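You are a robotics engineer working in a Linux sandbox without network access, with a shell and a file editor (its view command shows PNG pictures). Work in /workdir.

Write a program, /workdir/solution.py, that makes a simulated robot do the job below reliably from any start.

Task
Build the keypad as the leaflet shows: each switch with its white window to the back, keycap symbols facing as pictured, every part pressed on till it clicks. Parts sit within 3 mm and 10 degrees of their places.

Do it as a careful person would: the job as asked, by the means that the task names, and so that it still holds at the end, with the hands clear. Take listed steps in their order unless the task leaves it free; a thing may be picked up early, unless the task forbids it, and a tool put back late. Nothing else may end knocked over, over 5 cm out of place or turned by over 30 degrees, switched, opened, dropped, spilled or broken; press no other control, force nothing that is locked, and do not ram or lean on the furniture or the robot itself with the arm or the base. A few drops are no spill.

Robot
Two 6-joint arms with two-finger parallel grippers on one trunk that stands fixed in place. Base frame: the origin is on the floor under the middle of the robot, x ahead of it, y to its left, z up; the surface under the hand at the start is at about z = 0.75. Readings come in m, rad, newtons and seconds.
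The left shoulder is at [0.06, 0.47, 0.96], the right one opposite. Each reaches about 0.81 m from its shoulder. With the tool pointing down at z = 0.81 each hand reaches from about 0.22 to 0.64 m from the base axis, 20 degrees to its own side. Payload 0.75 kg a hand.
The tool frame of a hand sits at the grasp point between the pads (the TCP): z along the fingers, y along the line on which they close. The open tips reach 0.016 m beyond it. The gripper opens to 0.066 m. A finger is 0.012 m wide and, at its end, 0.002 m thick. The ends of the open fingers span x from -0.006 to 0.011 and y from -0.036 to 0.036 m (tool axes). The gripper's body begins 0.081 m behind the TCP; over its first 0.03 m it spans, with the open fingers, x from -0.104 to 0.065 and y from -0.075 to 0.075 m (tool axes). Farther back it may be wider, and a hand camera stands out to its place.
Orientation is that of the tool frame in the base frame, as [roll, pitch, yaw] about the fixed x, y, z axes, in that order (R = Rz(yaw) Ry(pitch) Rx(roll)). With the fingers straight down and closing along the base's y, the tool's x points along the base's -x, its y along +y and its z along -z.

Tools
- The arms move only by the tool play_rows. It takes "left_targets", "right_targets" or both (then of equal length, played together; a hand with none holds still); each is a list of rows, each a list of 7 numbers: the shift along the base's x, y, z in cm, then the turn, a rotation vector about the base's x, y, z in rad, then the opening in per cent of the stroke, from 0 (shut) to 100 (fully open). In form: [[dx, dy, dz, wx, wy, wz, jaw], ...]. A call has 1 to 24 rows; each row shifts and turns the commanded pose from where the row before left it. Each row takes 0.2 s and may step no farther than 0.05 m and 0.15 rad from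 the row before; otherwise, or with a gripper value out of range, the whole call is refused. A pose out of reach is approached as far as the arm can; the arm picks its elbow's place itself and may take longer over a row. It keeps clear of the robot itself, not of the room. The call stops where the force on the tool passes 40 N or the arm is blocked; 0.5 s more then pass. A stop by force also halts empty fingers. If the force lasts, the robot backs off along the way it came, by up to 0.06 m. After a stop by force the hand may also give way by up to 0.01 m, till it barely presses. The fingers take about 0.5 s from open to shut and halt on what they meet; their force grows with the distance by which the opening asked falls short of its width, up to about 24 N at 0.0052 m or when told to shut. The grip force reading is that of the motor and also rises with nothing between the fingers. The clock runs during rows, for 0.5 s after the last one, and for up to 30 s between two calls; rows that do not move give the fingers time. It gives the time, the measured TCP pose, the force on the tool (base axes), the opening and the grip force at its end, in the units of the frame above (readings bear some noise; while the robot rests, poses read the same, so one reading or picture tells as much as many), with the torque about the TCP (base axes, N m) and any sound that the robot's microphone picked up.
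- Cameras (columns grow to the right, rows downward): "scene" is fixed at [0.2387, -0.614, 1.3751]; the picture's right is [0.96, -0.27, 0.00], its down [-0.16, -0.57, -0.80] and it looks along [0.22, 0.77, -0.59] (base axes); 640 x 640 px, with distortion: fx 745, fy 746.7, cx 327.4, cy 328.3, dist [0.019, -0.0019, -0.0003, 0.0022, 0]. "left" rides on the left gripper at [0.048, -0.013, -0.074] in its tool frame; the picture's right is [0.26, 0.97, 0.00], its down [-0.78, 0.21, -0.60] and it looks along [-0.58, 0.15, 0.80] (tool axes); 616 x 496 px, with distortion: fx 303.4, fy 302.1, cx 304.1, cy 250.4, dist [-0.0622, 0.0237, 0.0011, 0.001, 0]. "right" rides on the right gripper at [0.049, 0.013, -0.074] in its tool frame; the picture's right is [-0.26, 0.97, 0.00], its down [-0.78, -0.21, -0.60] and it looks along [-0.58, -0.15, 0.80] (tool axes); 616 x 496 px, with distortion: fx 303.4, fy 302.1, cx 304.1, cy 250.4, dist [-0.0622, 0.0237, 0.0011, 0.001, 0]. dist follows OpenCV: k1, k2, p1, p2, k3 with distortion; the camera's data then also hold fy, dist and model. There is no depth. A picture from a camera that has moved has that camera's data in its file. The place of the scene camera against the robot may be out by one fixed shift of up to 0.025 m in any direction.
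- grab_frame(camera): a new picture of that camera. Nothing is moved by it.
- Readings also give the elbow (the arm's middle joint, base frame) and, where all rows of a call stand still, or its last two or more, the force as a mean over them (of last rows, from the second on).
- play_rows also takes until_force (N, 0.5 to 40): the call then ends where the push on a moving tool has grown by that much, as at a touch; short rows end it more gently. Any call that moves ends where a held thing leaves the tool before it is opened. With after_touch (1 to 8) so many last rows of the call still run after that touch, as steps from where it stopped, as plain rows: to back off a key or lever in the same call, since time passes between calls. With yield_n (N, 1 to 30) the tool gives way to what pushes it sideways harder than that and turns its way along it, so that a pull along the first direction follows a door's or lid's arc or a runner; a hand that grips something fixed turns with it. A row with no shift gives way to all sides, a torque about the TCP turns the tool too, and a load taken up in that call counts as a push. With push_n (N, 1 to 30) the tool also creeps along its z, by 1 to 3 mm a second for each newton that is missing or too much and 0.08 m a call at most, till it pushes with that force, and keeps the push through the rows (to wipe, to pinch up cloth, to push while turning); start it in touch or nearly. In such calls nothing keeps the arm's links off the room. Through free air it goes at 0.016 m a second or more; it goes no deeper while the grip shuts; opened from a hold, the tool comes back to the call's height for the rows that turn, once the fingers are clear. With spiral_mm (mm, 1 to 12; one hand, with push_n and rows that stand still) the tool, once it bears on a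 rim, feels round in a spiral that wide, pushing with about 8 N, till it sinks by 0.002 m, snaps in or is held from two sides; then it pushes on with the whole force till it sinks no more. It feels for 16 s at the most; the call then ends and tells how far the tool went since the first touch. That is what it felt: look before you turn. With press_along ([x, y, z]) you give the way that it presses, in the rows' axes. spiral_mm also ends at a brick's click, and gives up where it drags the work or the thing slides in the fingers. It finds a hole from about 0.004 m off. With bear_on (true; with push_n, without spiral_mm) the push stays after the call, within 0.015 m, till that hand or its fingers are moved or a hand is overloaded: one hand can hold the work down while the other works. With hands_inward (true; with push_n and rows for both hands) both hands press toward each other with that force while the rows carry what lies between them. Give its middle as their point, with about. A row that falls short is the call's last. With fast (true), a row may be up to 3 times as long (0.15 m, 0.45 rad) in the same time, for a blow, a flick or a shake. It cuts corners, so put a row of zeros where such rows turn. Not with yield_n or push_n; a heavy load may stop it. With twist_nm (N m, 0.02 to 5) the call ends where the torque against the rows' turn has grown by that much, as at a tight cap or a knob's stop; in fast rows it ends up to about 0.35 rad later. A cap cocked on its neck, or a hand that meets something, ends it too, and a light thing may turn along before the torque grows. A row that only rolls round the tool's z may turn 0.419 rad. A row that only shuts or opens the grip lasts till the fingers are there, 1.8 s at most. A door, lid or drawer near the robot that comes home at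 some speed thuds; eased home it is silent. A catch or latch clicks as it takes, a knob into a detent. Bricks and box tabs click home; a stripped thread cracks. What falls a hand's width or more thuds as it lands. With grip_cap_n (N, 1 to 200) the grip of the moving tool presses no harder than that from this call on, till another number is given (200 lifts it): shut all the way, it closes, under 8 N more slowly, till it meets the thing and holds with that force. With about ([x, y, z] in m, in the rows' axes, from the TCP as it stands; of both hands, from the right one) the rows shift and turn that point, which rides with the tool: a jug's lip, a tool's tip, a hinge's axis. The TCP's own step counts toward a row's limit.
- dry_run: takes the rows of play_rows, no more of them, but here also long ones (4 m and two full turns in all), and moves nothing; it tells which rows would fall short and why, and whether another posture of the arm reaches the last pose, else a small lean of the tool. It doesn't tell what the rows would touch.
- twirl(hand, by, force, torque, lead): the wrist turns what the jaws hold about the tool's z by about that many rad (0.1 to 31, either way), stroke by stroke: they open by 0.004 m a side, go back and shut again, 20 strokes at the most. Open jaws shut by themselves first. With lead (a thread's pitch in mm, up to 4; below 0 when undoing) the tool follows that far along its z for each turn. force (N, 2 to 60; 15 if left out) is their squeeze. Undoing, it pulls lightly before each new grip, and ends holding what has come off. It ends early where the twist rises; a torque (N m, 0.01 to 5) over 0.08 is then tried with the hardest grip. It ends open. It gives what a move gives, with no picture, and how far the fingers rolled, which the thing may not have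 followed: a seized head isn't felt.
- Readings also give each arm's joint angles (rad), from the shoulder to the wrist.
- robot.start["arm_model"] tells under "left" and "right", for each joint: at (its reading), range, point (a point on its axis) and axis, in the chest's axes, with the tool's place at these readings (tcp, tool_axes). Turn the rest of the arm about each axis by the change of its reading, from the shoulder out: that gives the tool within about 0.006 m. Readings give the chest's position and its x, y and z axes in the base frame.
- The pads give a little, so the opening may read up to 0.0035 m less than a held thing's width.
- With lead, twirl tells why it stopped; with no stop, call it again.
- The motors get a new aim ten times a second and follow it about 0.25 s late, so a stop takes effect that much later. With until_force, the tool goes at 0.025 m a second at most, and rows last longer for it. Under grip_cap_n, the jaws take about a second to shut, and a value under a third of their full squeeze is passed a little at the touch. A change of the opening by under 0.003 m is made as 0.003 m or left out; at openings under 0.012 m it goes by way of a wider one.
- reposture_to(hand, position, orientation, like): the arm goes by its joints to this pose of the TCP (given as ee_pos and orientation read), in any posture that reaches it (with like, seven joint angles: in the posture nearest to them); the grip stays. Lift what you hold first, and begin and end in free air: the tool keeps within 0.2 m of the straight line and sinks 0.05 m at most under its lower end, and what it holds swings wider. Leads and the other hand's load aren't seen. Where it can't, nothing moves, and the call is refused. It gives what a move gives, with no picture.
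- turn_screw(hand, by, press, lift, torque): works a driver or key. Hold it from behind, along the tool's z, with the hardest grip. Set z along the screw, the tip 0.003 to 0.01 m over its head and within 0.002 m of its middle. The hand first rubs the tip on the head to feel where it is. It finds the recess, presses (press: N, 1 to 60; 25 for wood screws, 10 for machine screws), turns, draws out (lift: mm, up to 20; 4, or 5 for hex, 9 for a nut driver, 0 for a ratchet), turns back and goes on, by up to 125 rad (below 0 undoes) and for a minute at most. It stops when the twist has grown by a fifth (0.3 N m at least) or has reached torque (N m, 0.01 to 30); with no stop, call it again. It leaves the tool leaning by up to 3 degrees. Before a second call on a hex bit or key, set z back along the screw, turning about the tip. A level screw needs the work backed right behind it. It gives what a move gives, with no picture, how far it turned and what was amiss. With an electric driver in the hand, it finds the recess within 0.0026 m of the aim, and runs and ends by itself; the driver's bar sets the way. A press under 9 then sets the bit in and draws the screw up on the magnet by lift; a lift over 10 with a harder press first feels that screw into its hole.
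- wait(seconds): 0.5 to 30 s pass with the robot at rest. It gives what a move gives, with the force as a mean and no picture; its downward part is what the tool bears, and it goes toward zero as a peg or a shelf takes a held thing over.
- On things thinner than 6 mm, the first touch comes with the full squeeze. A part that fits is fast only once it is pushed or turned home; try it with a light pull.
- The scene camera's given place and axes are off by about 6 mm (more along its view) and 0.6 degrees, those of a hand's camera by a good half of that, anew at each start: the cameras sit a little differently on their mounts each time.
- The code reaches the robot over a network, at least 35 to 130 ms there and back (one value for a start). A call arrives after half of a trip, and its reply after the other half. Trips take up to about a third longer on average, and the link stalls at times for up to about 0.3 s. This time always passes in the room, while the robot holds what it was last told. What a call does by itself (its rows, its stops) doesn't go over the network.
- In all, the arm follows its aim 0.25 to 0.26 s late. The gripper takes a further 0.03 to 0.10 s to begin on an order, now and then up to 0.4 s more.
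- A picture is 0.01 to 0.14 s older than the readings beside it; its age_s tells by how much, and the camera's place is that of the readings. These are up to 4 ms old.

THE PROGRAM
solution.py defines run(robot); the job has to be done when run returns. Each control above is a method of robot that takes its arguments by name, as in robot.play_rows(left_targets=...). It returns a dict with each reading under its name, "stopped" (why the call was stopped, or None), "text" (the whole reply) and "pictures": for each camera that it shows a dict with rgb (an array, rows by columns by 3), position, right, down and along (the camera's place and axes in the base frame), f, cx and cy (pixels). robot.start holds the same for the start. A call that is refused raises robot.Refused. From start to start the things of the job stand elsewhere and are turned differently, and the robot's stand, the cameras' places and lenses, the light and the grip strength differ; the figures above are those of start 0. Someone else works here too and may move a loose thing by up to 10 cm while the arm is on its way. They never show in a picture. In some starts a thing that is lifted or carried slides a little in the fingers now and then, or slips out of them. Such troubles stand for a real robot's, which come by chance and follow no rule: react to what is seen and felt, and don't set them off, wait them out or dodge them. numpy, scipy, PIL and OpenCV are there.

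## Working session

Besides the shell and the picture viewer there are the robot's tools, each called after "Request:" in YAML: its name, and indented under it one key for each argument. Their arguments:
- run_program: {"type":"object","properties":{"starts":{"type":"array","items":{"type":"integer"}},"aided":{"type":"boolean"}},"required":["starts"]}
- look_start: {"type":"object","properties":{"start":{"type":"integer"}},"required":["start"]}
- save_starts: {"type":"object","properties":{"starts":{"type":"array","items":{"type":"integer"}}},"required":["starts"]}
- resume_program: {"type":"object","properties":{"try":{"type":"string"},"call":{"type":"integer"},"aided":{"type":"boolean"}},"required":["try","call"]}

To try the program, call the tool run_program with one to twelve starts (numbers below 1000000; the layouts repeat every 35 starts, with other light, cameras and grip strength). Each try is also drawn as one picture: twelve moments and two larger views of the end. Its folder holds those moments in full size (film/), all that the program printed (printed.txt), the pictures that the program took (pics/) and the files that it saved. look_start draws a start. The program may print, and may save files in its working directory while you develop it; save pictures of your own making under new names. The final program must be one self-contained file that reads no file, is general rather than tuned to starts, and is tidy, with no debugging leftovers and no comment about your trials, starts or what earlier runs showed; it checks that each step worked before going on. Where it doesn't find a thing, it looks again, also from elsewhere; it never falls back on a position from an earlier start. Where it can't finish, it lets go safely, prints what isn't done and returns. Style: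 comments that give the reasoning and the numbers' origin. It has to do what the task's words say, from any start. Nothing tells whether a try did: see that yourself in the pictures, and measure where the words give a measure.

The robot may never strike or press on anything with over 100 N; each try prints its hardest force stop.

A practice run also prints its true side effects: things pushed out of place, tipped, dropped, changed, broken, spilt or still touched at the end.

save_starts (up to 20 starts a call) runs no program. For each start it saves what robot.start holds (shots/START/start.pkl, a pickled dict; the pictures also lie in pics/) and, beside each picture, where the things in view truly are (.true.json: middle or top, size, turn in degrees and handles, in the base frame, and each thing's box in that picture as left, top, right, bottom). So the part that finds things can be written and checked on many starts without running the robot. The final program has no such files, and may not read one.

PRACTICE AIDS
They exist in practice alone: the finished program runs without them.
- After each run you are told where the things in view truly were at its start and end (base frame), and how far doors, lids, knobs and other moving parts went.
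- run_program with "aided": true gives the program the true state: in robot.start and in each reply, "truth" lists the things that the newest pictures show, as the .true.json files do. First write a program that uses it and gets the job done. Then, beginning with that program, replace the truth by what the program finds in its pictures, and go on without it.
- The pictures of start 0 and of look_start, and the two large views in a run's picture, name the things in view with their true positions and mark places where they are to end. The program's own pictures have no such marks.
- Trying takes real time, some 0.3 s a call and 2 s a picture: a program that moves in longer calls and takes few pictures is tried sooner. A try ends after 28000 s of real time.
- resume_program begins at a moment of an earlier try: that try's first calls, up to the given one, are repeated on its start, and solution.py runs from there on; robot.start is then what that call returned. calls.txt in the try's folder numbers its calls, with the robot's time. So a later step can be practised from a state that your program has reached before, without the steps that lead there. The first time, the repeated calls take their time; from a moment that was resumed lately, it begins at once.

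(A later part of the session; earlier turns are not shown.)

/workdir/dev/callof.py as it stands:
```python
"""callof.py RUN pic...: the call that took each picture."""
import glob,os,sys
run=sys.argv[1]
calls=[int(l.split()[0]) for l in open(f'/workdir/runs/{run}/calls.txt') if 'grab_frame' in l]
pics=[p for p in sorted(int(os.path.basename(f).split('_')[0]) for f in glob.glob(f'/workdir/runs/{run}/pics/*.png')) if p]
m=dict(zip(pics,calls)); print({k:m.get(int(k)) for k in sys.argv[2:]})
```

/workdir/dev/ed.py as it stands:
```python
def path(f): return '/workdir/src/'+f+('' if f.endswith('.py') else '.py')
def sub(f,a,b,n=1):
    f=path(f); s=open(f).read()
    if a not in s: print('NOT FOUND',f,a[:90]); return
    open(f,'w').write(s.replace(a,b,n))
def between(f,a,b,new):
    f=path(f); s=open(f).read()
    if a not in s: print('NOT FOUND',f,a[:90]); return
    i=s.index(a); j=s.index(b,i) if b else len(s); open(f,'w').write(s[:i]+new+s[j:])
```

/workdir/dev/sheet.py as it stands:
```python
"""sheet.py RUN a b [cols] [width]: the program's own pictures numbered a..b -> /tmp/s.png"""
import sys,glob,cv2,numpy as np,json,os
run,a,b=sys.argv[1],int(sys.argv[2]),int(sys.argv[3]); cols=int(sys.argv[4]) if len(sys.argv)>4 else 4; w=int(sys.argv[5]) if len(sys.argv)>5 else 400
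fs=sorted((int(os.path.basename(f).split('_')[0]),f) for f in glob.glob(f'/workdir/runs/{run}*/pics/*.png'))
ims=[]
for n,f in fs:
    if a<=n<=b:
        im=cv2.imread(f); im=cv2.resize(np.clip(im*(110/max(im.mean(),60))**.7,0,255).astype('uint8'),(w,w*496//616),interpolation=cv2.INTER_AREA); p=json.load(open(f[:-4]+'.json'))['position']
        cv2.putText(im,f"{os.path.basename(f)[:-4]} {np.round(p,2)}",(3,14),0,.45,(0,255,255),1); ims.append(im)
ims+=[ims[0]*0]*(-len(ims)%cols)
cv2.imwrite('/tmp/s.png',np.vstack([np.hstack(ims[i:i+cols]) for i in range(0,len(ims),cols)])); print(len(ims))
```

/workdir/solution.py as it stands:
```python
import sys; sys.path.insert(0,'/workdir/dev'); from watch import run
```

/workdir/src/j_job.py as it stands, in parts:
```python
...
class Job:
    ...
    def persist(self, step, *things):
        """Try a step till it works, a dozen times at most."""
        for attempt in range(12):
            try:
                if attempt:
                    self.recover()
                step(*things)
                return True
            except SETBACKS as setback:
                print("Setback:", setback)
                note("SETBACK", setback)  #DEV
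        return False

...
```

View /tmp/m2.png

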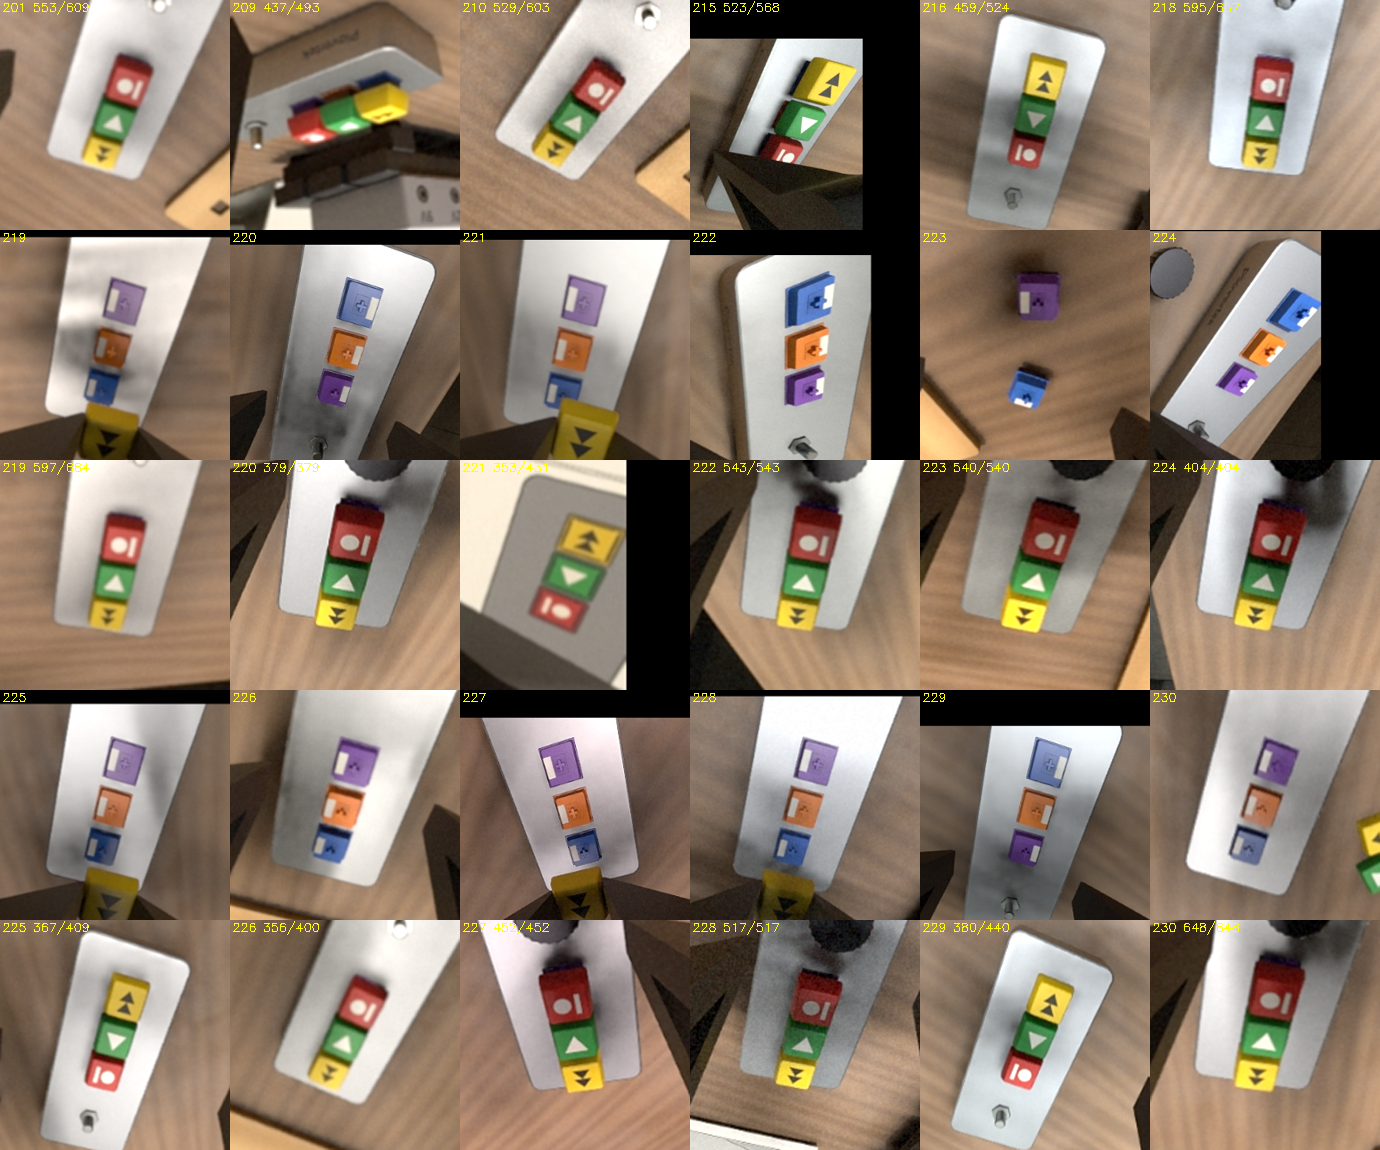

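```bash
cd /workdir; cp dev/good6.py solution.py; sed -n 1,36p runs/060_start219/out.txt | cut -c1-170; cat src/i_plan.py; ls runs/059_start219/pics | grep png | sort -n | sed -n 14,75p | tr '\n' ' '
```

```text
17s v4 calibrated left [ 96.  100.6 106.2] [0.5 0.5 0.5 0.4 0.6] 1
34s v9 calibrated right [ 97.4  99.4 104.7] [0.7 0.9 0.8 0.7 1.1] 1
34s v9 survey leaflet 0.682 blueS:53,37 orangeS:45,293,306 purpleS:52,40 yellowC:38,185,339 greenC:66 redC:18,41,510 knob:104,64,30 case:33,270,309
43s v10 spot case 0.67 [504.6 152.1 780.5] y-85 T6 ERR [-4.4 12.1  8.5] y5 T0
43s v10 level right [5.5 2.3 0. ] -0.54
56s v11 spot case 0.7 [500.5 160.7 767.5] y-87 T4 ERR [-8.5 20.7 -4.5] y3 T0
56s v11 level left [-0.4 -3.9  0. ] 3.32
56s v11 survey leaflet 0.652 blueS:32,49 orangeS:25,317,299 purpleS:32,46 yellowC:23,211 greenC:32 redC:21,547 knob:34,112,499 case:24,175,263
56s v11 builder [3.7 8.6]
64s v12 spot case 0.66 [507.5 154.7 772.6] y-87 T0 ERR [-1.5 14.7  0.6] y3 T0
64s v12 ferry case 0.7 left y-87/l-0 -> [380. 210. 750.] y-0/l-0
68s v13 track case 0.62 [511.3 152.1 774.5] y-87 T2 ERR [ 2.3 12.1  2.5] y3 T0
69s v14 track case 0.62 [511.9 151.8 774.4] y-87 T2 ERR [ 2.9 11.8  2.4] y3 T0
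74s v14 gripped case 54.0 [ 0.6 -0.5 -0.4]
82s v14 set down case [ 1.7 -0.5  4.7] [ 1.3 -1.8  1.3] 1.73
88s v15 spot case 0.66 [377.5 213.1 773.6] y0 T2 ERR [-1.5 17.1  1.6] y3 T0
88s v15 level left [ 1.4 -5.6  0. ] 0.53
91s v16 spot blue switch 1.44 [600.3  30.3 758.9] y94 T0 ERR [11.3 23.3 -0.1] y3 T0
91s v16 ferry blue switch 4.8 left y-26/l42 -> [500. 220. 750.] y-0/l35
95s v17 track blue switch 1.62 [606.3  26.6 756.4] y95 T1 ERR [17.3 19.6 -2.6] y4 T0
96s v18 track blue switch 1.6 [606.7  24.1 755.6] y95 T1 ERR [17.7 17.1 -3.4] y4 T0
102s v18 gripped blue switch 19.0 [-0.4 -1.1  0. ]
110s v18 set down blue switch [3.8 0.4 3.8] [-2.8  1.5  9.4] 6.04
117s v19 spot blue switch 1.56 [475.3 209.3 759.8] y79 T36 ERR [ 3.3 10.3  1.8] y4 T33
122s v20 lost blue switch 0.0
122s v20 track blue switch 1.46 [498.4 227.1 766.9] y77 T41 ERR [26.4 28.1  8.9] y2 T33
124s v21 track blue switch 1.58 [501.1 224.5 765.7] y80 T38 ERR [29.1 25.5  7.7] y5 T33
129s v21 floor -1.03 [-12.8   8.   21.4]
131s v21 SETBACK the fingers do not get to the blue switch
138s v22 spot case 0.72 [376.4 207.9 771. ] y-0 T2 ERR [ 4.4 13.9 -1. ] y3 T0
141s v23 spot blue switch 1.62 [479.9 207.  758.8] y66 T30 ERR [3.9 9.  0.8] y2 T33
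141s v23 ferry blue switch 1.0 left y-24/l-0 -> [340.  70. 750.] y-0/l-27
146s v24 track blue switch 1.6 [479.  208.  757.4] y67 T37 ERR [ 3.  10.  -0.6] y3 T33
147s v25 track blue switch 1.61 [478.9 208.3 757.9] y68 T39 ERR [ 2.9 10.3 -0.1] y4 T33
151s v25 gripped blue switch 14.4 [-0.4 -0.1  0.1]
158s v25 set down blue switch [-0.9  0.1  2. ] [-10.6  11.1   9. ] 11.61
from g_robot import *  #DEV
from h_table import *  #DEV
# ---------------------------------------------------------------- planning

# Corners of the hand behind its fingers (mm): the fingers' rail, the housing on one
# side, the camera on the other, and the wrist.
HULL = MM * np.vstack([ring(70, 150, -90), ring(70, 150, -127), ring(70, 75, -90),
                       ring(50, 56, -97, x=-81), ring(50, 56, -150, x=-81),
                       ring(42, 66, -86, x=52), ring(70, 70, -216)])
# Balls on the hand (centre and radius, mm) that the robot holds off a crosswise edge of
# its own body at this x and z; fitted to what dry_run tells.
BALLS = MM * np.array([[0, 0, -195, 101], [8, -6, -44, 125], [-109, 0, -137, 80],
                       [-5, 58, -65, 97], [-5, -58, -65, 97]])
BODY_EDGE = (0.1, 0.817)
# Between these distances from its shoulder an arm holds a position to a millimetre.
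STEADY = (0.38, 0.51)
# Leans at which the hand's body still clears a bare table.
LEANS = np.array([-35, -27, -15, 0, 15, 27, 35, 42]) * DEG
# How far beyond a thing's origin the fingertips go. On a switch they take the flange:
# higher up it squirts out, lower down they meet the case before it is in.
DEPTH = {"switch": 2.2 * MM, "cap": 1.5 * MM, "knob": 2.5 * MM, "case": 13 * MM}
# A part that slips from the fingers tumbles up to this far, and is lost over the front edge.
TUMBLE = 0.16
# A grasp begins with a look from this far back.
STANDOFF = 0.04


class Trouble(Exception):
    """A step did not come out as it should."""


def lifted(pose, height):
    return pose.moved(max(TABLE + height - pose.p[2], 0) * UP)


def backed(pose, distance):
    return pose.moved(-distance * pose.R[:, 2])


class Planner:
    """Chooses poses and ways for the hands. Costs are in units of one small risk."""

    def __init__(self):
        self.table = self.case = self.builder = None
        self.loose, self.shunned = [], []

    def case_height(self, points):
        """The height over the table, at these points, of the case with all on it."""
        if self.case.pose is None:
            return np.zeros(len(points))
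        x, y, _ = np.abs(self.case.pose.inv()(points)).T
        return np.select([(x < 0.052) & (y < 0.014), (x < 0.063) & (y < 0.03)], [0.042, 0.024])

    def in_case(self, points):
        height = self.case_height(points)
        return np.any((height > 0) & (points[:, 2] < TABLE + height - 2 * MM))

    def risk(self, hand, pose, leeway=0.0):
        """The cost of a pose: for the body in things, joints near their ends, and a nearly
        straight elbow, with which friction reads as a large force."""
        q = hand.posture(pose)
        slack = hand.slack(q) + leeway
        points = pose(HULL)
        height = 0.026
        if self.table is not None:
            height = np.maximum(self.table.at(self.table.height, points), self.case_height(points))
        sunk = (TABLE + height - points[:, 2]).max()
        gaps = (pose(BALLS[:, :3])[:, ::2] - BODY_EDGE).clip(0)
        trunk = (BALLS[:, 3] + 0.006 - np.hypot(*gaps.T)).max()
        return (max(sunk, 0) / 0.005 + max(trunk, 0) / 0.002 + 5 * max(0.12 - slack, 0)
                + 100 * (slack < 0) + 6 * max(0.7 - q[2], 0))

    def way(self, hand, goal):
        """Poses that lead to goal: up, across and down, drawn back from the leaflet
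        and stood upright where the straight way would brush something."""
        def clear_of_all(pose):
            place = np.r_[min(pose.p[0], 0.36), pose.p[1], max(pose.p[2], TABLE + 0.14)]
            place[:2] += (hand.shoulder - place)[:2] * max(1 - 0.46 / hand.span(place), 0)
            return Pose(place, rot(swing(pose.R[:, 2], -UP)) @ pose.R)

        def cost(way):
            postures = hand.way(way)
            return 0.01 * len(postures) + max(
                self.risk(hand, hand.truly(hand.forward(q)), 0.04) for q in postures)

        height = 0.065 if norm(goal.minus(hand.pose)[:2]) > 0.02 else 0.0
        first, last = lifted(hand.pose, height), lifted(goal, height)
        detours = [[], [clear_of_all(first)], [clear_of_all(last)],
                   [clear_of_all(first), clear_of_all(last)]]
        return min(([first, *detour, last, goal] for detour in detours), key=cost)

    def vantage(self, hand, place, distance, anew):
        """The cost and pose for looking at place from about that distance; if anew, from
        another side than now. The line of sight passes between the fingertips, or over
        what they hold."""
        options = []
        for yaw, lean, extra in itertools.product(np.arange(-180, 180, 20) * DEG,
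                                                  np.array([-12, 0, 15, 30]) * DEG,
                                                  (0, 0.05, 0.1, 0.2)):
            R = pointing(yaw, lean)
            ray = R @ [-0.15 if hand.held else -0.4, 0.1 * hand.sign, 0.92]
            pose = Pose(place - ray / norm(ray) * (distance + extra) - R @ hand.camera.p, R)
            # The open fingers, with 3 cm to spare, stay clear of what stands round the table.
            beside = self.table.at(self.table.around, pose.p + disc(130, 0, sides=8) * MM).max()
            hidden = self.in_case(np.linspace(place - 5 * MM * UP, pose(hand.camera.p), 40))
            options.append((self.risk(hand, pose) + max(TABLE + beside - pose.p[2], 0) / 0.005
                            + 25 * extra + 2 * lean ** 2 + 2 * hidden
                            + (-0.4 if anew else 0.1) * norm(pose.minus(hand.pose)[3:]), pose))
        return min(options, key=lambda option: option[0])

    @staticmethod
    def hold(thing, R):
        """The fingertips' pose on the thing; their lower corner stays off its floor."""
        # A part on its side is taller, and its distance is judged less well.
        depth = DEPTH[thing.kind] + 3 * MM * (abs(thing.pose.R[2, 2]) < 0.5)
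        place = thing.pose.p + depth * R[:, 2]
        if thing.kind != "case" and abs(thing.pose.R[2, 2]) > 0.97:
            # A leaning pad meets a low part with its lower corner only. That has to be at
            # the part's middle, or the part is squeezed out forward.
            place[:2] += 4.5 * MM * R[:2, 2]
        place[2] = max(place[2], thing.floor(thing.pose) + 1.5 * MM + 5 * MM * abs(R[2, 0]))
        return Pose(place, R)

    def grasp_risk(self, hand, thing, pose):
        """Also counts the fingers on a neighbour, the case between camera and thing, and
        lines on which a grasp has failed."""
        section = [finger_section(side, thing.width + 12 * MM, back)
                   for side in (1, -1) for back in (0, 12)]
        points = pose(np.vstack(section) * MM)
        crowded = sum(np.linalg.norm(points - other.pose.p, axis=1).min() < 0.014
                      for other in self.loose if other is not thing and other.pose is not None)
        if thing is not self.case:
            wide = [finger_section(side, thing.width + 18 * MM, back)
                    for side in (1, -1) for back in (0, 10, 20, 30)]
            sight = np.linspace(thing.pose.p, pose(hand.camera.p), 25)
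            crowded += (1.0 * self.in_case(points) + 0.7 * self.in_case(pose(np.vstack(wide) * MM))
                        + 2.0 * self.in_case(sight))
        if pose.p[2] < TABLE + 0.011:
            # Racks are 9 mm high. One under both fingers is one that the thing stands on.
            on_rack = self.table.at(self.table.racks, points).reshape(2, -1).mean(1)
            crowded += 3.5 * min(2 * np.ptp(on_rack), 1)
        alike = np.array([line @ pose.R[:, 1] for line in thing.missed])
        return (max(self.risk(hand, pose), self.risk(hand, backed(pose, STANDOFF)))
                + 4 * crowded + (alike ** 8 * (2 + 0.5 * alike)).sum())

    def final_grasp(self, part, limit):
        """Tool axes with which the builder can take the part straight to its seat, or None
        if that costs over limit. The fingers close from front to back, where the
        neighbouring keys leave room."""
        hand = self.builder
        if part.pose.tilt > 45 * DEG:
            return None
        axes = part.pose.R if part.pose.tilt > 10 * DEG else rot_z(part.pose.yaw)
        turns = np.arange(0, 360, 30 if part.kind == "knob" else 180) * DEG
        poses = [self.hold(part, axes @ pointing(turn)) for turn in turns]
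        # A nearly straight arm finds the depth of the grasp too coarsely.
        costs = [self.grasp_risk(hand, part, pose) + 9 * (hand.joints(pose)[2] < 0.85)
                 for pose in poses]
        choice = np.argmin([cost + 0.1 * abs(hand.joints(pose)[5]) + 2 * abs(pose.R[2, 1])
                            for cost, pose in zip(costs, poses)])
        return poses[choice].R if costs[choice] < limit else None

    def bench_cost(self, hand, case):
        """What speaks against hand building on the case there, with either grasp."""
        seats = case(np.array([[KEY_X[0] * MM, 0, 0], [SHAFT_X * MM, 0, 0]]))
        span = hand.span(seats)
        return (max(self.risk(hand, Pose(seat, pointing(case.yaw + turn)))
                    for seat in seats for turn in (0, np.pi))
                + max(span.max() - STEADY[1], STEADY[0] - span.min(), 0) / 0.015)

    def spots(self, thing):
        """Bare places for the thing in the builder's steady reach, as (cost, pose)."""
        table, hand = self.table, self.builder
        points = table.points[::5, ::5][table.room[::5, ::5] > 0.02]
        span = hand.span(points)
        cost = (np.maximum(span - STEADY[1] + 0.01, STEADY[0] - span).clip(0) / 0.02
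                + (points[:, 0] - table.leaflet + 0.14).clip(0) / 0.01
                + (0.255 - points[:, 0]).clip(0) / 0.01
                + (table.front + TUMBLE - points[:, 0]).clip(0) / 0.08
                + sum(4 * (np.linalg.norm(points - bad, axis=1) < 0.06) for bad in self.shunned))
        gap = np.linalg.norm((points - self.case.pose.p)[:, :2], axis=1)
        if thing is self.case:
            outline = np.vstack([ring(120, 54, 0), ring(60, 54, 0), ring(0, 74, 0), ring(120, 0, 0),
                                 ring(60, 0, 0), ring(0, 30, 0)]) * MM
            yaws = np.arange(0, 180, 15) * DEG
            room = np.array([table.at(table.room, points[:, None] + outline @ rot_z(yaw).T).min(1)
                             for yaw in yaws])
            cost = cost + gap + (0.025 - room).clip(0) / 0.01 + 50 * (room < 0.008)
        else:
            yaws = [0.0]
            cost = (cost + gap + (0.045 - table.at(table.room, points)).clip(0) / 0.008
                    + (0.11 - gap).clip(0) / 0.01 + (0.3 - points[:, 0]).clip(0) / 0.02)[None]
        chosen = []
        for k, i in zip(*np.unravel_index(np.argsort(cost, axis=None)[:4000], cost.shape)):
            if len(chosen) < 24 and cost[k, i] < 50 and all(
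                    norm(points[i] - pose.p) + 0.04 * abs(np.sin(yaws[k] - pose.yaw)) > 0.03
                    for _, pose in chosen):
                chosen.append((cost[k, i], Pose(points[i], rot_z(yaws[k]))))
        if thing is self.case:
            chosen = [(cost + self.bench_cost(hand, pose.moved(CASE_HEIGHT * UP)), pose)
                      for cost, pose in chosen]
        return chosen

    def berth(self, hand, thing, spots, lean):
        """The cost, place and tool axes for setting the thing down with that lean. One
        that lies on its head has to be taken once more there, leaning the other way."""
        leans = [lean, (-27 if lean > 0 else 35) * DEG] if thing.pose.tilt > 125 * DEG else [lean]
        # One that still lies over after a move is turned another way, to offer other grasps.
        wrist = 2 * np.sin(2.4 * thing.moves) * (thing.pose.tilt > 45 * DEG)
        options = [(np.inf, None, None)]
        for cost, spot in sorted(spots, key=lambda option: option[0]):
            if cost < min(option[0] for option in options):
                turns = np.arange(0, 360, 180 if thing is self.case else 30) * DEG
                for turn in turns:
                    poses = [Pose(spot.p + 0.006 * UP, pointing(spot.yaw + turn, each))
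                             for each in leans]
                    options.append((cost + max(self.risk(hand, pose) for pose in poses)
                                    + 0.05 * abs(hand.joints(poses[0])[5] - wrist)
                                    + 0.3 * lean ** 2, spot.p, poses[0].R))
        return min(options, key=lambda option: option[0])

    @staticmethod
    def tilt_cost(thing, tilt):
        """A cap or knob that is set down askew falls upright; a switch may stay leaning.
        Of a thing that lies on its head, one turn can only bring it on to its side."""
        allowed = {"case": 15, "switch": 15, "cap": 35, "knob": 30}[thing.kind] * DEG
        falls_to = 90 * DEG if 60 * DEG < tilt < 110 * DEG else tilt
        return min((tilt / allowed) ** 2, 4 + 4 * falls_to)

    def ferry(self, hands, thing):
        """The cheapest way to take the thing to a bare place and stand it upright, as
        (cost, hand, tool axes for taking it, place, tool axes there)."""
        spots, pose = self.spots(thing), thing.pose
        # A part on its side can also be held end to end, though not stood up that way.
        lying = thing is not self.case and abs(pose.R[2, 2]) < 0.5
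        faces = pose.R[:, 1:2] if thing is self.case else pose.R[:, :2 + lying]
        if thing.kind == "knob" and lying:
            faces = np.c_[np.cross(UP, pose.R[:, 2]), pose.R[:, 2]]
        square = [np.arctan2(face[1], face[0]) + k * np.pi / 2
                  for face in faces.T for k in (1, -1) if abs(face[2]) < 0.8]
        askew = [0] if thing is self.case else [0, -15, 15, -30, 30, 45]
        options = []
        for hand in hands:
            berths = {lean: self.berth(hand, thing, spots, lean) for lean in LEANS}
            for yaw, off, lean in itertools.product(square, np.array(askew) * DEG, LEANS):
                R = pointing(yaw + off, lean)
                skew = np.arccos(min(np.abs(R[:, 1] @ faces).max(), 1))
                if thing.kind == "knob":
                    skew = min(skew, np.arcsin(min(abs(pose.R[:, 2] @ R[:, 1]), 1)))
                # Upright grasps are the surest, so each miss counts against leaning.
                cost = (self.grasp_risk(hand, thing, self.hold(thing, R)) + (skew / 0.35) ** 2
                        + lean ** 2 * (1 + 3 * len(thing.missed))
                        + 0.3 * (hand is not self.builder))
                for berth_cost, place, final in berths.values():
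                    if place is not None:
                        tilt = Pose(R=final @ R.T @ pose.R).tilt
                        options.append((cost + berth_cost + self.tilt_cost(thing, tilt),
                                        hand, R, place, final))
        return min(options, key=lambda option: option[0], default=(np.inf,) * 5)
031_right.png 037_left.png 040_left.png 042_left.png 045_left.png 060_left.png 063_left.png 065_left.png 072_left.png 074_left.png 077_left.png 083_left.png 085_left.png 088_left.png 094_left.png 096_left.png 103_right.png 105_right.png 107_right.png 119_left.png 122_left.png 124_left.png 130_left.png 135_right.png 137_right.png 139_right.png 141_right.png 153_left.png 155_left.png 157_left.png 163_left.png 168_right.png 170_right.png 178_left.png 180_left.png 182_left.png 188_left.png 193_right.png 195_right.png 203_left.png 207_right.png 210_right.png 217_left.png 220_left.png 225_right.png 228_right.png 230_right.png 250_right.png 252_right.png 258_left.png 260_left.png 275_left.png 277_left.png 279_left.png 290_left.png 292_left.png 294_left.png 299_left.png 306_left.png 308_left.png 310_left.png 313_left.png 
```

```bash
cd /workdir; python dev/sheet.py 059_start219 160 260 5 330; python dev/callof.py 059_start219 163 168 170 178 188 193 203 225
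```

```text
25
{'163': 134, '168': 138, '170': 140, '178': 147, '188': 156, '193': 160, '203': 169, '225': 189}
```

View /tmp/s.png

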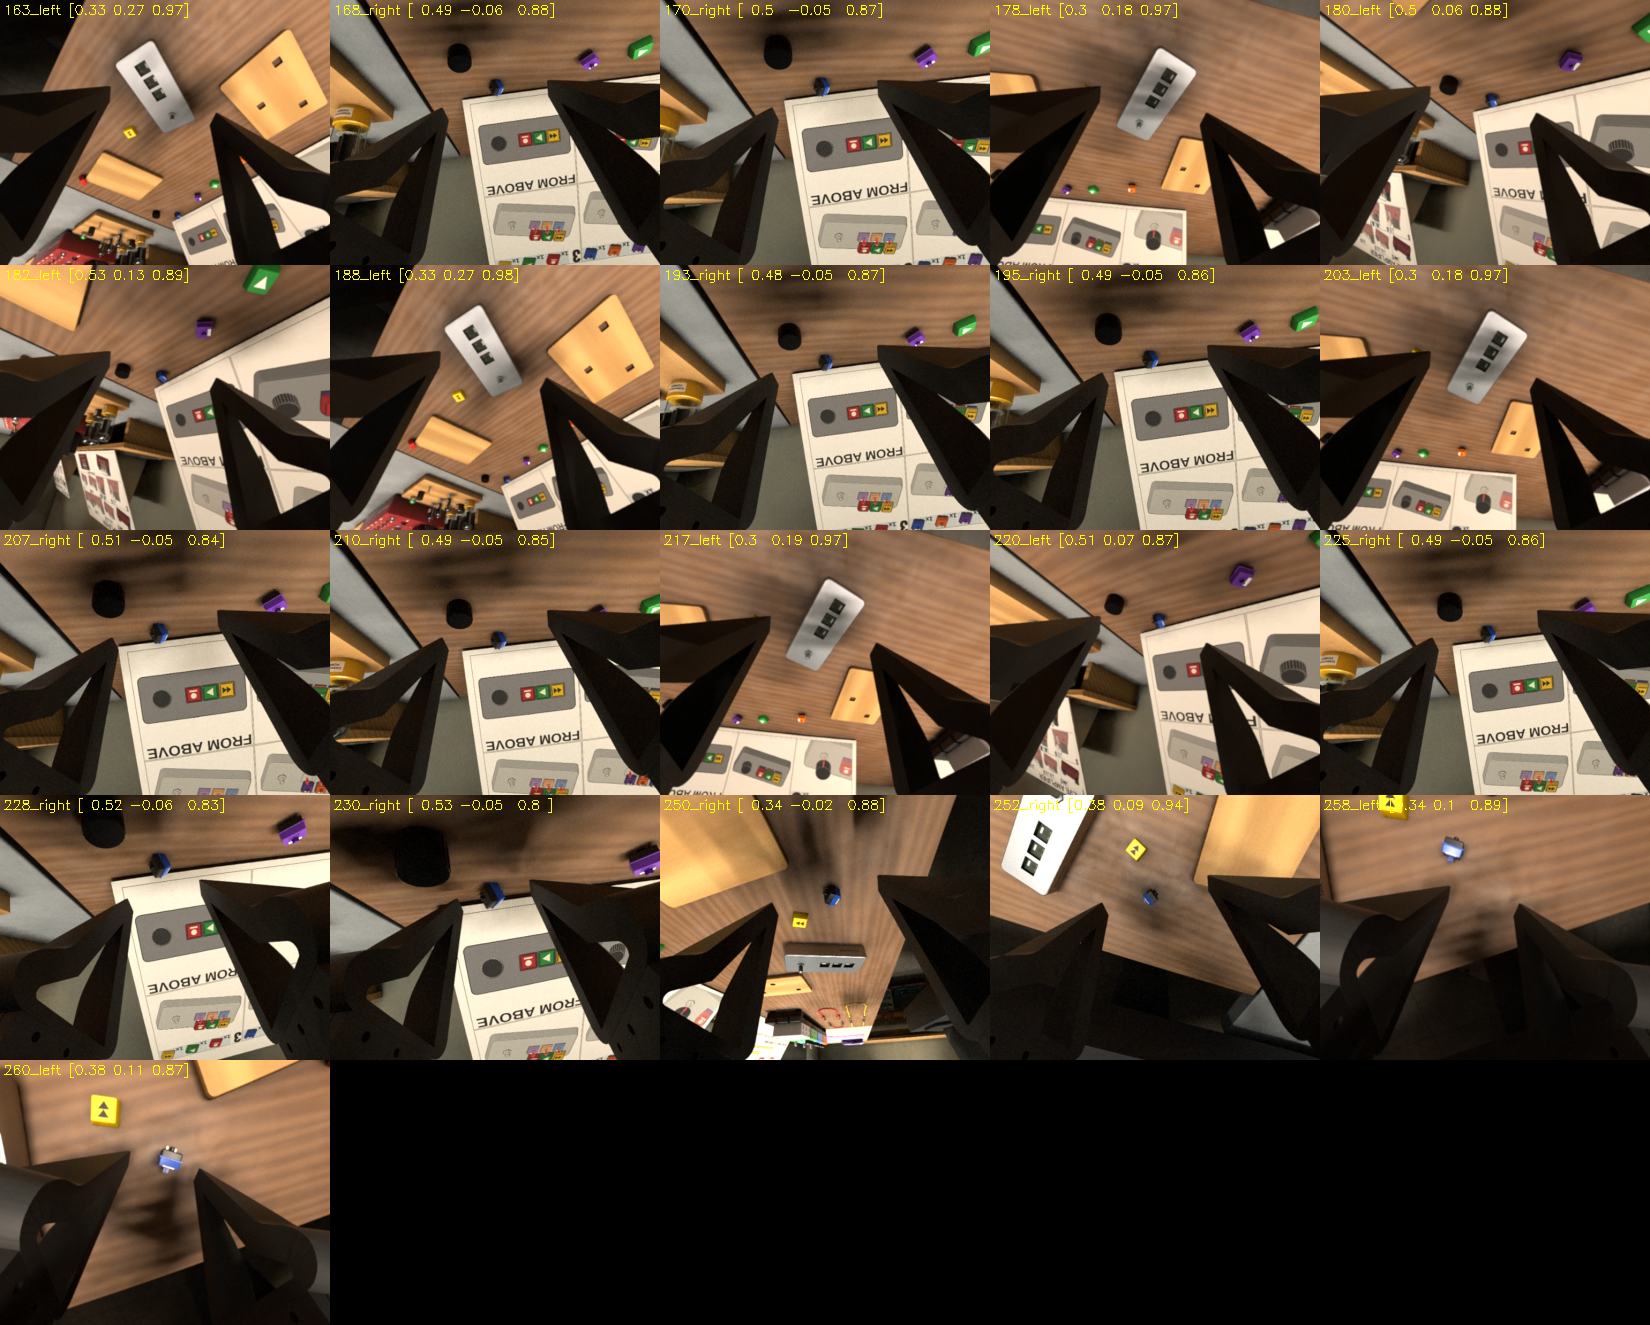

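```bash
cd /workdir; python dev/sheet.py 059_start219 60 157 6 280; sed -n 1,110p src/b_arm.py
```

```text
30
from a_geometry import *  #DEV
# -------------------------------------------------------------------- arms

# Link lengths, from robot.start["arm_model"] turned back to zero readings.
UPPER_ARM = np.array([0.05955, 0.0, 0.3])
FOREARM = 0.3
WRIST_TO_TCP = 0.1998
STROKE = 0.066
# A joint rests short of its aim by its sag, and by a band of friction on the
# side it came from (rad, measured with slow sweeps of each joint).
SAG = np.array([0, -20, -8, 0, 2, 0]) * 1e-3
BAND = np.array([3.5, 9, 4.5, 1, 1.5, 2]) * 1e-3
# Stiffness of shoulder and elbow (N m/rad): motor torque against aim error.
SHOULDER_STIFFNESS, ELBOW_STIFFNESS = 140.0, 370.0


class Blocked(Exception):
    """A move cannot be made, or met something on its way."""


class Arm:
    """One arm, steered joint by joint so that sag and friction can be allowed for."""

    def __init__(self, robot, side):
        self.robot, self.side = robot, side
        self.sign = 1 if side == "left" else -1
        self.shoulder = np.array([0.06, 0.47 * self.sign, 0.96])
        self.jaw = 100.0
        self.clicked = False
        self.take(robot.start)
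        self.aim = self.q + SAG

    def forward(self, q):
        upper = rot_z(-self.sign * q[0]) @ rot_y(q[1])
        fore = upper @ rot_y(q[2])
        R = fore @ rot_z(-self.sign * q[3]) @ rot_y(q[4]) @ rot_z(-self.sign * q[5])
        return Pose(self.shoulder + upper @ UPPER_ARM + fore[:, 2] * FOREARM
                    + R[:, 2] * WRIST_TO_TCP, R)

    def joints(self, pose):
        """Elbow-up solution; a pose out of reach gives a straight arm."""
        wrist = pose.p - WRIST_TO_TCP * pose.R[:, 2] - self.shoulder
        heading = np.arctan2(wrist[1], wrist[0])
        upper, crank = norm(UPPER_ARM), np.arctan2(UPPER_ARM[0], UPPER_ARM[2])
        bend = np.arccos(np.clip((wrist @ wrist - upper ** 2 - FOREARM ** 2)
                                 / (2 * upper * FOREARM), -1, 1))
        rise = (np.arctan2(norm(wrist[:2]), wrist[2])
                - np.arctan2(FOREARM * np.sin(bend), upper + FOREARM * np.cos(bend)))
        M = (rot_z(heading) @ rot_y(rise + bend)).T @ pose.R
        return np.array([-self.sign * heading, rise - crank, bend + crank,
                         -self.sign * np.arctan2(M[1, 2], M[0, 2]),
                         np.arccos(np.clip(M[2, 2], -1, 1)),
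                         -self.sign * np.arctan2(M[2, 1], -M[2, 0])])

    @staticmethod
    def slack(q):
        """How far (rad) the posture is from a straight elbow or wrist, or a joint's end."""
        return min(q[2] - 0.38, 2.6 - q[2], q[4] - 0.2, 2.15 - q[4], 3.0 - abs(q[5]),
                   1.9 - abs(q[3]), 1.2 - q[1], 2.0 - abs(q[0]))

    def take(self, reply):
        turn = Rotation.from_euler("xyz", reply[self.side + "_orientation"])
        self.read = Pose(reply[self.side + "_ee_pos"], turn.as_matrix())
        self.q = self.joints(self.read)
        self.width = reply[self.side + "_grip_width"]
        self.force = np.array(reply[self.side + "_force"])

    def play(self, aims):
        """Send joint aims, one a row; longer steps are split to fit the row limits."""
        while aims:
            rows, served, before, last = [], [], self.aim, self.forward(self.aim)
            for i, aim in enumerate(aims):
                pose = self.forward(aim)
                step = pose.minus(last)
                count = int(max(norm(step[:3]) / 0.048, norm(step[3:]) / 0.148)) + 1
                if rows and len(rows) + count > 24:
                    break
                rows += [np.r_[step[:3] * 100 / count, step[3:] / count, self.jaw].tolist()] * count
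                served += [i + 1] * count
                last, self.aim = pose, np.array(aim)
            try:
                reply = self.robot.play_rows(**{self.side + "_targets": rows})
            except self.robot.Refused as refusal:
                self.aim = before
                raise Blocked(str(refusal)) from refusal
            self.take(reply)
            if hasattr(self, "trace"): self.trace(rows, reply)  #DEV
            self.listen(reply)
            # A stop, or a row out of reach, ends the call and leaves the aim where the arm is.
            short = re.search(r"out of reach.*?row (\d+)", reply["text"])
            if short or reply["stopped"]:
                self.aim = self.q + SAG
            if reply["stopped"]:
                raise Blocked(reply["stopped"])
            aims = aims[served[int(short[1]) - 1 if short else -1]:]

    def route(self, start, goal, stride):
        """Postures from start to goal: an arc about the shoulder, with the wrist
        rolled the way round that keeps it inside its range."""
        def coordinates(q):
            pose = self.forward(q)
            arm = pose.p - self.shoulder
            lean = swing(-UP, pose.R[:, 2])
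            yaw = Pose(R=rot(-lean) @ pose.R @ DOWN).yaw
            near = self.sign * (q[5] + q[3] * np.cos(q[4]) - q[0])
            return np.r_[np.arctan2(arm[1], arm[0]), norm(arm[:2]), arm[2], lean,
                         near + wrap(yaw - near)]

        a, b = coordinates(start), coordinates(goal)
        length = norm([(b[0] - a[0]) * max(a[1], b[1]), b[1] - a[1], b[2] - a[2]])
```

View /tmp/s.png

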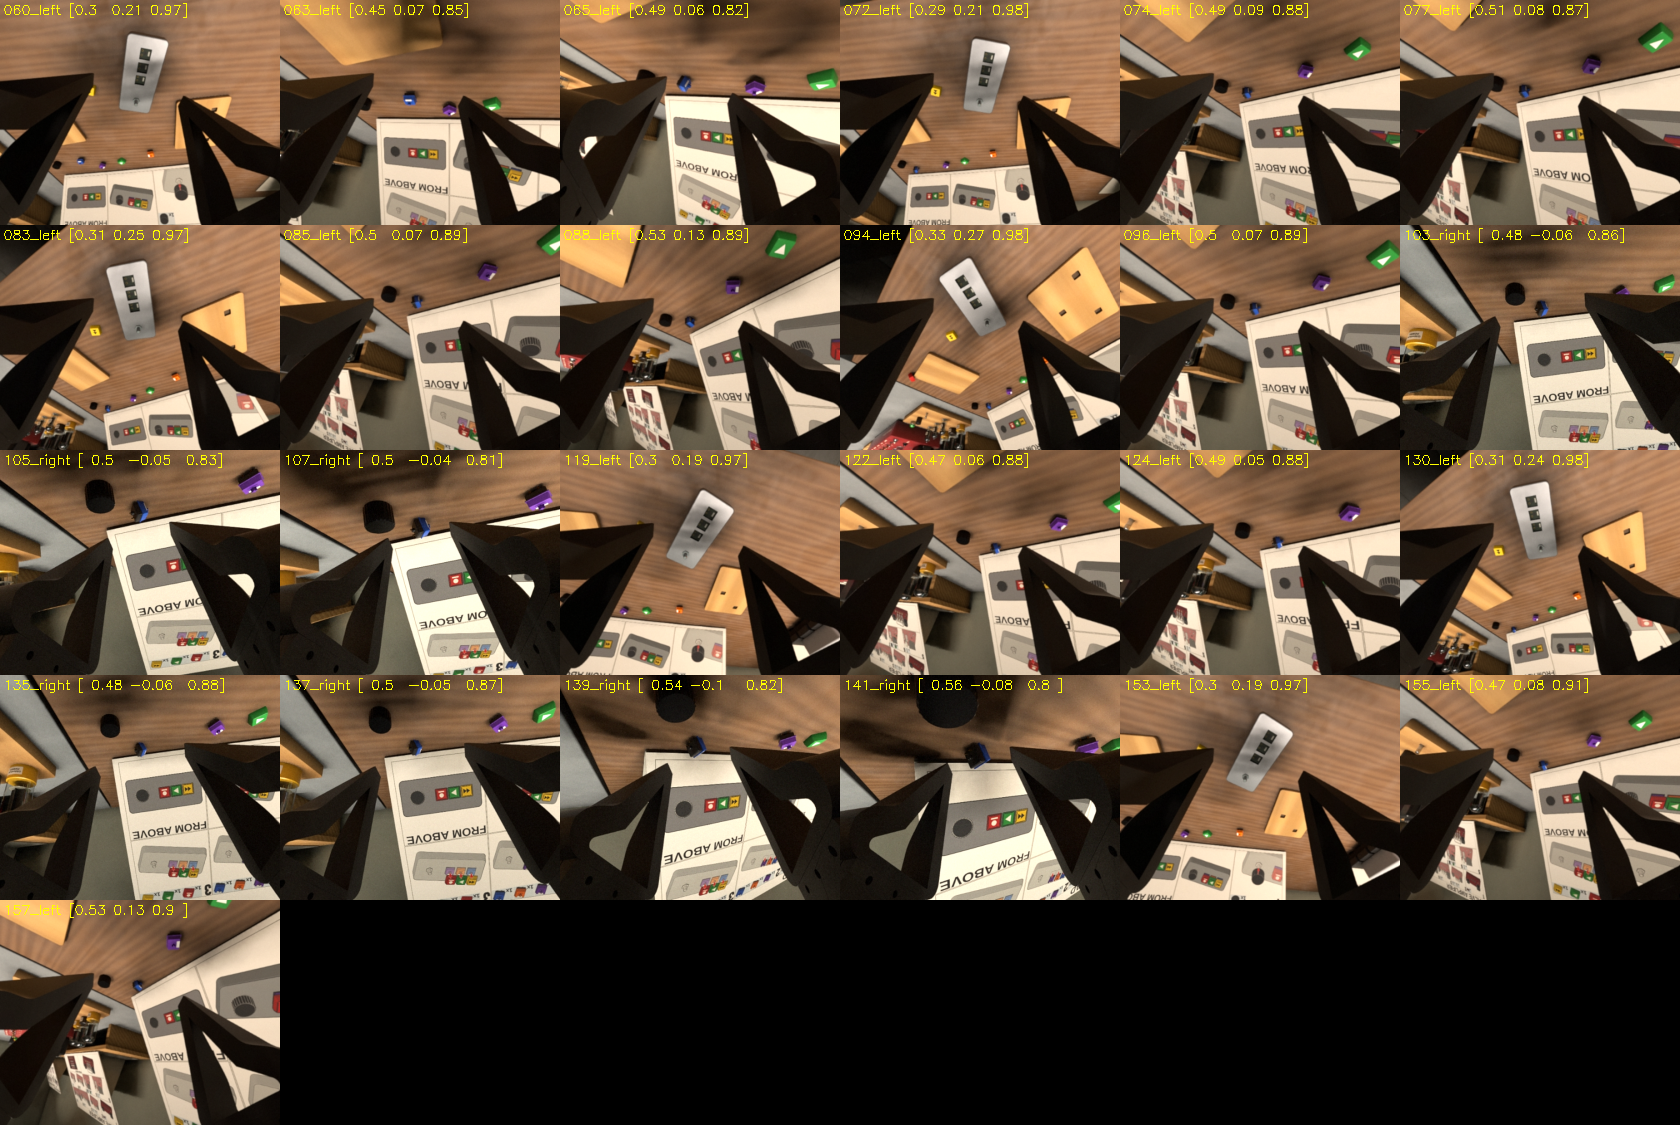

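```bash
cd /workdir; sed -n 110,161p src/b_arm.py; sed -n 1,144p src/g_robot.py
```

```text
        length = norm([(b[0] - a[0]) * max(a[1], b[1]), b[1] - a[1], b[2] - a[2]])
        count = int(max(length / stride, norm(b[3:] - a[3:]) / 0.135)) + 1
        path = []
        for t in np.arange(1, count + 1) / count:
            c = a + t * (b - a)
            place = self.shoulder + [c[1] * np.cos(c[0]), c[1] * np.sin(c[0]), c[2]]
            path.append(self.joints(Pose(place, rot(c[3:6]) @ rot_z(c[6]) @ DOWN)))
        return path

    def move(self, *poses, stride=0.03, jaw=None, free=True):
        """Go through poses as the motors read them. A free move also corrects the
        aim by what was missed; one that may end in contact must not."""
        aims, here = [], self.q
        for pose in poses:
            goal = self.joints(pose)
            if self.slack(goal) < -0.06 and norm(pose.p - self.read.p) > 0.05:
                raise Blocked("out of reach")
            path = self.route(here, goal, stride)
            for i, q in enumerate(path):
                ahead = q - (path[i - 3] if i >= 3 else here)
                aims.append(q + SAG + BAND * np.clip(ahead / 0.002, -1, 1))
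            here = goal
        if jaw is not None:
            self.jaw = min(100.0, 100 * jaw / STROKE)
        # After a long step the arm needs one more row to come to rest.
        self.play(aims + aims[-1:] * (stride > 0.02))
        if free:
            # Aims scatter by about 2.5 mrad, so half of a small miss is chance.
            miss = np.clip(self.q - here, -0.02, 0.02)
            self.aim += miss - np.clip(miss / 2, -0.0025, 0.0025)

    def bears(self):
        """Whether the tool leans on something; friction alone reads up to about 10 N."""
        return self.force[2] > 14

    def listen(self, reply):
        sounds = [line for line in reply["text"].splitlines() if line.startswith("heard")]
        self.clicked |= any("snap" in sound or "click" in sound for sound in sounds)

    def grip(self, opening):
        self.jaw = min(100.0, 100 * opening / STROKE)
        self.play([self.aim] * 2)

    def load(self, newtons):
        """The change of aim that presses straight down; shifting the aim down
        instead would tip the stiff wrist and drag the work sideways."""
        arm = norm((self.read.p - self.shoulder)[:2])
        elbow = (rot_y(self.q[1]) @ UPPER_ARM)[0]
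        return newtons * np.array([0, arm / SHOULDER_STIFFNESS,
                                   (arm - elbow) / ELBOW_STIFFNESS, 0, 0, 0])


from f_parts import *  #DEV
from b_arm import *  #DEV
# ---------------------------------------------------- an arm with its camera


class Hand(Arm):
    """An arm that is told where its fingertips should truly be.

    The hand leans up to 7 degrees from its reading. That lean stays nearly the
    same when seen from the shoulder, so it is learnt once and turned with the arm."""

    def __init__(self, robot, side):
        super().__init__(robot, side)
        self.lean, self.rise = np.zeros(3), 0.0
        self.camera_in_tool = self.read.inv() @ View(robot.start["pictures"][side]).pose
        self.camera = TIPS_IN_TOOL.inv() @ self.camera_in_tool
        self.gains, self.frames = np.ones(3), 1
        self.calibrated = False
        self.held, self.held_at, self.held_width = None, None, 0.0

    def heading(self, place):
        return rot_z(np.arctan2(*(place - self.shoulder)[1::-1]))

    def span(self, place):
        return np.linalg.norm((place - self.shoulder)[..., :2], axis=-1)

    def height_error(self, lean, axis):
        """Most of the lean is in the wrist, so it lifts or lowers a slanting tool as if
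        about a point 0.14 behind it (fitted to the heights at which things were seen)."""
        return (self.rise + 0.14 * np.cross(lean, axis)[2]) * UP

    def truly(self, read):
        lean = self.heading(read.p) @ self.lean
        return read.moved(self.height_error(lean, read.R[:, 2]), lean) @ TIPS_IN_TOOL

    def as_read(self, pose):
        tool = pose @ TIPS_IN_TOOL.inv()
        lean = self.heading(tool.p) @ self.lean
        return tool.moved(-self.height_error(lean, rot(-lean) @ tool.R[:, 2]), -lean)

    @property
    def pose(self):
        return self.truly(self.read)

    def holds(self):
        return self.held is not None and self.width > 0.65 * self.held_width

    def posture(self, pose):
        return self.joints(self.as_read(pose))

    def way(self, poses):
        """The postures by which go() passes through poses."""
        stops = [self.q] + [self.posture(pose) for pose in poses]
        return [q for a, b in zip(stops, stops[1:]) for q in self.route(a, b, 0.03)]

    def go(self, *poses, **how):
        self.move(*[self.as_read(pose) for pose in poses], **how)

    def joint_step(self, shift, yaw=0.0):
        """The change of posture for a move of a few millimetres. The waist and elbow
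        stick and then jump, so they rest; the wrist aims the tips, at 0.3 degrees a mm."""
        joints, rows = [1, 3, 4, 5], [0, 1, 2, 5]
        here = self.truly(self.forward(self.q))
        J = np.array([self.truly(self.forward(self.q + 1e-4 * np.eye(6)[j])).minus(here)
                      for j in joints]).T / 1e-4
        step = np.zeros(6)
        step[joints] = np.linalg.solve(J[rows], np.r_[shift, yaw])
        return step

    def nudge(self, pose, **how):
        miss = pose.minus(self.pose)
        self.move(self.forward(self.q + self.joint_step(miss[:3], miss[5])), **how)

    def reach(self, pose, within=0.6 * MM, height=1.0 * MM):
        """Repeat short moves till the fingertips are near their place. They come
        from above, since the shoulder jumps by millimetres when it turns back."""
        for _ in range(6):
            miss = pose.minus(self.pose)
            if self.bears():
                break
            if norm(miss[:2]) > 5 * MM or norm(miss[3:5]) > 2.5 * DEG:
                self.go(pose.moved(min(max(-miss[2], 0), 3 * MM) * UP), stride=0.006)
            elif abs(miss[2]) > height:
                self.nudge(pose.moved(0.5 * height * UP), stride=0.004)
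            elif norm(miss[:2]) > within or abs(miss[5]) > 1.5 * DEG:
                self.nudge(pose.moved(-miss[2] * UP), stride=0.004)
            else:
                break

    def touch(self, pose, way, depths):
        """Go to each of these depths (mm) beyond pose till the tool stays behind. In most
        postures the arm then bears with some 10 N, too little to tell from friction."""
        for depth in depths:
            goal = pose.moved(depth * MM * way)
            self.go(goal, stride=0.003, free=False)
            if self.pose.p[2] - goal.p[2] > 2.5 * MM or self.bears():
                return

    def place_view(self, view):
        view.hand = self.truly(view.read)
        view.pose = view.hand @ self.camera
        view.covers = finger_covers(view, view.hand, view.width)
        if view.load:
            view.covers.append(silhouette(view, view.load[0], view.hand @ view.load[1]))
        return view

    def look(self, frames=1):
        """A picture; the mean of several frames has less grain."""
        replies = [self.robot.grab_frame(camera=self.side) for _ in range(frames)]
        for reply in replies:
            self.listen(reply)
        pictures = [reply["pictures"][self.side] for reply in replies]
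        rgb = np.mean([picture["rgb"] for picture in pictures], 0) * self.gains
        view = View(dict(pictures[-1], rgb=rgb))
        view.read, view.width = view.pose @ self.camera_in_tool.inv(), self.width
        view.load = self.held and (self.held.shape, self.held_at)
        self.read, self.q = view.read, self.joints(view.read)
        self.place_view(view)
        if hasattr(self, "saw"): self.saw(self, view, pictures[-1], replies[-1].get("truth"))  #DEV
        return view

    def calibrate(self, views):
        """Learn the camera's mount, colour cast and grain from views of the table. In
        the mean of pictures from several places only the fingers stay sharp."""
        blend = copy.copy(views[0])
        blend.image = np.mean([view.image for view in views], 0)
        hand = find_fingers(blend, blend.hand, blend.width)
        self.camera = hand.inv() @ blend.pose
        spots = np.array(list(itertools.product(np.arange(0.28, 0.5, 0.01),
                                                np.arange(-0.1, 0.25, 0.01), [TABLE])))
        wood = np.vstack([view.sample(view.project(spots)[None])[0][view.shows(spots)]
                          for view in map(self.place_view, views)]) + 1
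        self.gains = WOOD_RGB / np.median(wood / wood.mean(1, keepdims=True), 0) / WOOD_RGB.mean()
        for view in views:
            view.image *= self.gains
        self.frames = int(np.clip(np.median([view.grain for view in views]) / 0.55, 1, 3))
        self.calibrated = True

    def level(self, view, case):
        """Learn the lean and height error from the case, which lies level on the table."""
        before = view.pose.inv() @ case
        self.lean = self.lean + self.heading(view.read.p).T @ swing(case.R[:, 2], UP)
        self.rise += TABLE + CASE_HEIGHT - (self.place_view(view).pose @ before).p[2]
        return self.place_view(view).pose @ before
```

```bash
cd /workdir/dev; python - <<'E'
from ed import *
sub('j_job.py','''        """Try a step till it works, a dozen times at most."""
        for attempt in range(12):''','''        """Try a step till it works. A part at the very end of the reach takes many tries."""
        for attempt in range(20):''')
E
cd /workdir; python dev/build.py; diff dev/good6.py solution.py; cp solution.py dev/good7.py; head -30 solution.py; grep -n -i -E "trial|\bstarts?\b|\brun(s)?\b|practice|truth|DEV|debug" solution.py | grep -E "#|\"\"\"" | cut -c1-140
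```

```text
/workdir/solution.py 2173 lines; long: []
used once: ['__call__', '__matmul__']
1917,1918c1917,1918
<         """Try a step till it works, a dozen times at most."""
<         for attempt in range(12):
---
>         """Try a step till it works. A part at the very end of the reach takes many tries."""
>         for attempt in range(20):
"""Builds the three-key keypad: three switches, three keycaps, then the knob.

The arms are soft and their readings are some degrees off, while the parts fit
to a fraction of a millimetre. So everything is steered by the hand cameras:
drawn models of the case and the parts are fitted to the pictures, a held part is
measured against its seat in one and the same picture, and the last millimetre is
found by touch. A part counts as done when it has clicked and is seen in its seat.
"""
import copy
import itertools
import re

import cv2
import numpy as np
from scipy.spatial.transform import Rotation

MM = 0.001
DEG = np.pi / 180
TABLE = 0.75
UP = np.array([0.0, 0.0, 1.0])


# ---------------------------------------------------------------- geometry

def rot(vector):
    return cv2.Rodrigues(np.asarray(vector, float))[0]


def rot_x(angle):
    return rot([angle, 0, 0])
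102:# Link lengths, from robot.start["arm_model"] turned back to zero readings.
195:        """Postures from start to goal: an arc about the shoulder, with the wrist
644:    """The outlines of both fingers in the picture, run on to beyond its edge."""
1175:        # its front part, with 0.03 to spare for an edge that runs 5 degrees askew.
1282:    """Level poses at which the edges in the picture run like the case's outline and
1709:        """Follow the leads till a close look shows the thing; when they run out, survey
```

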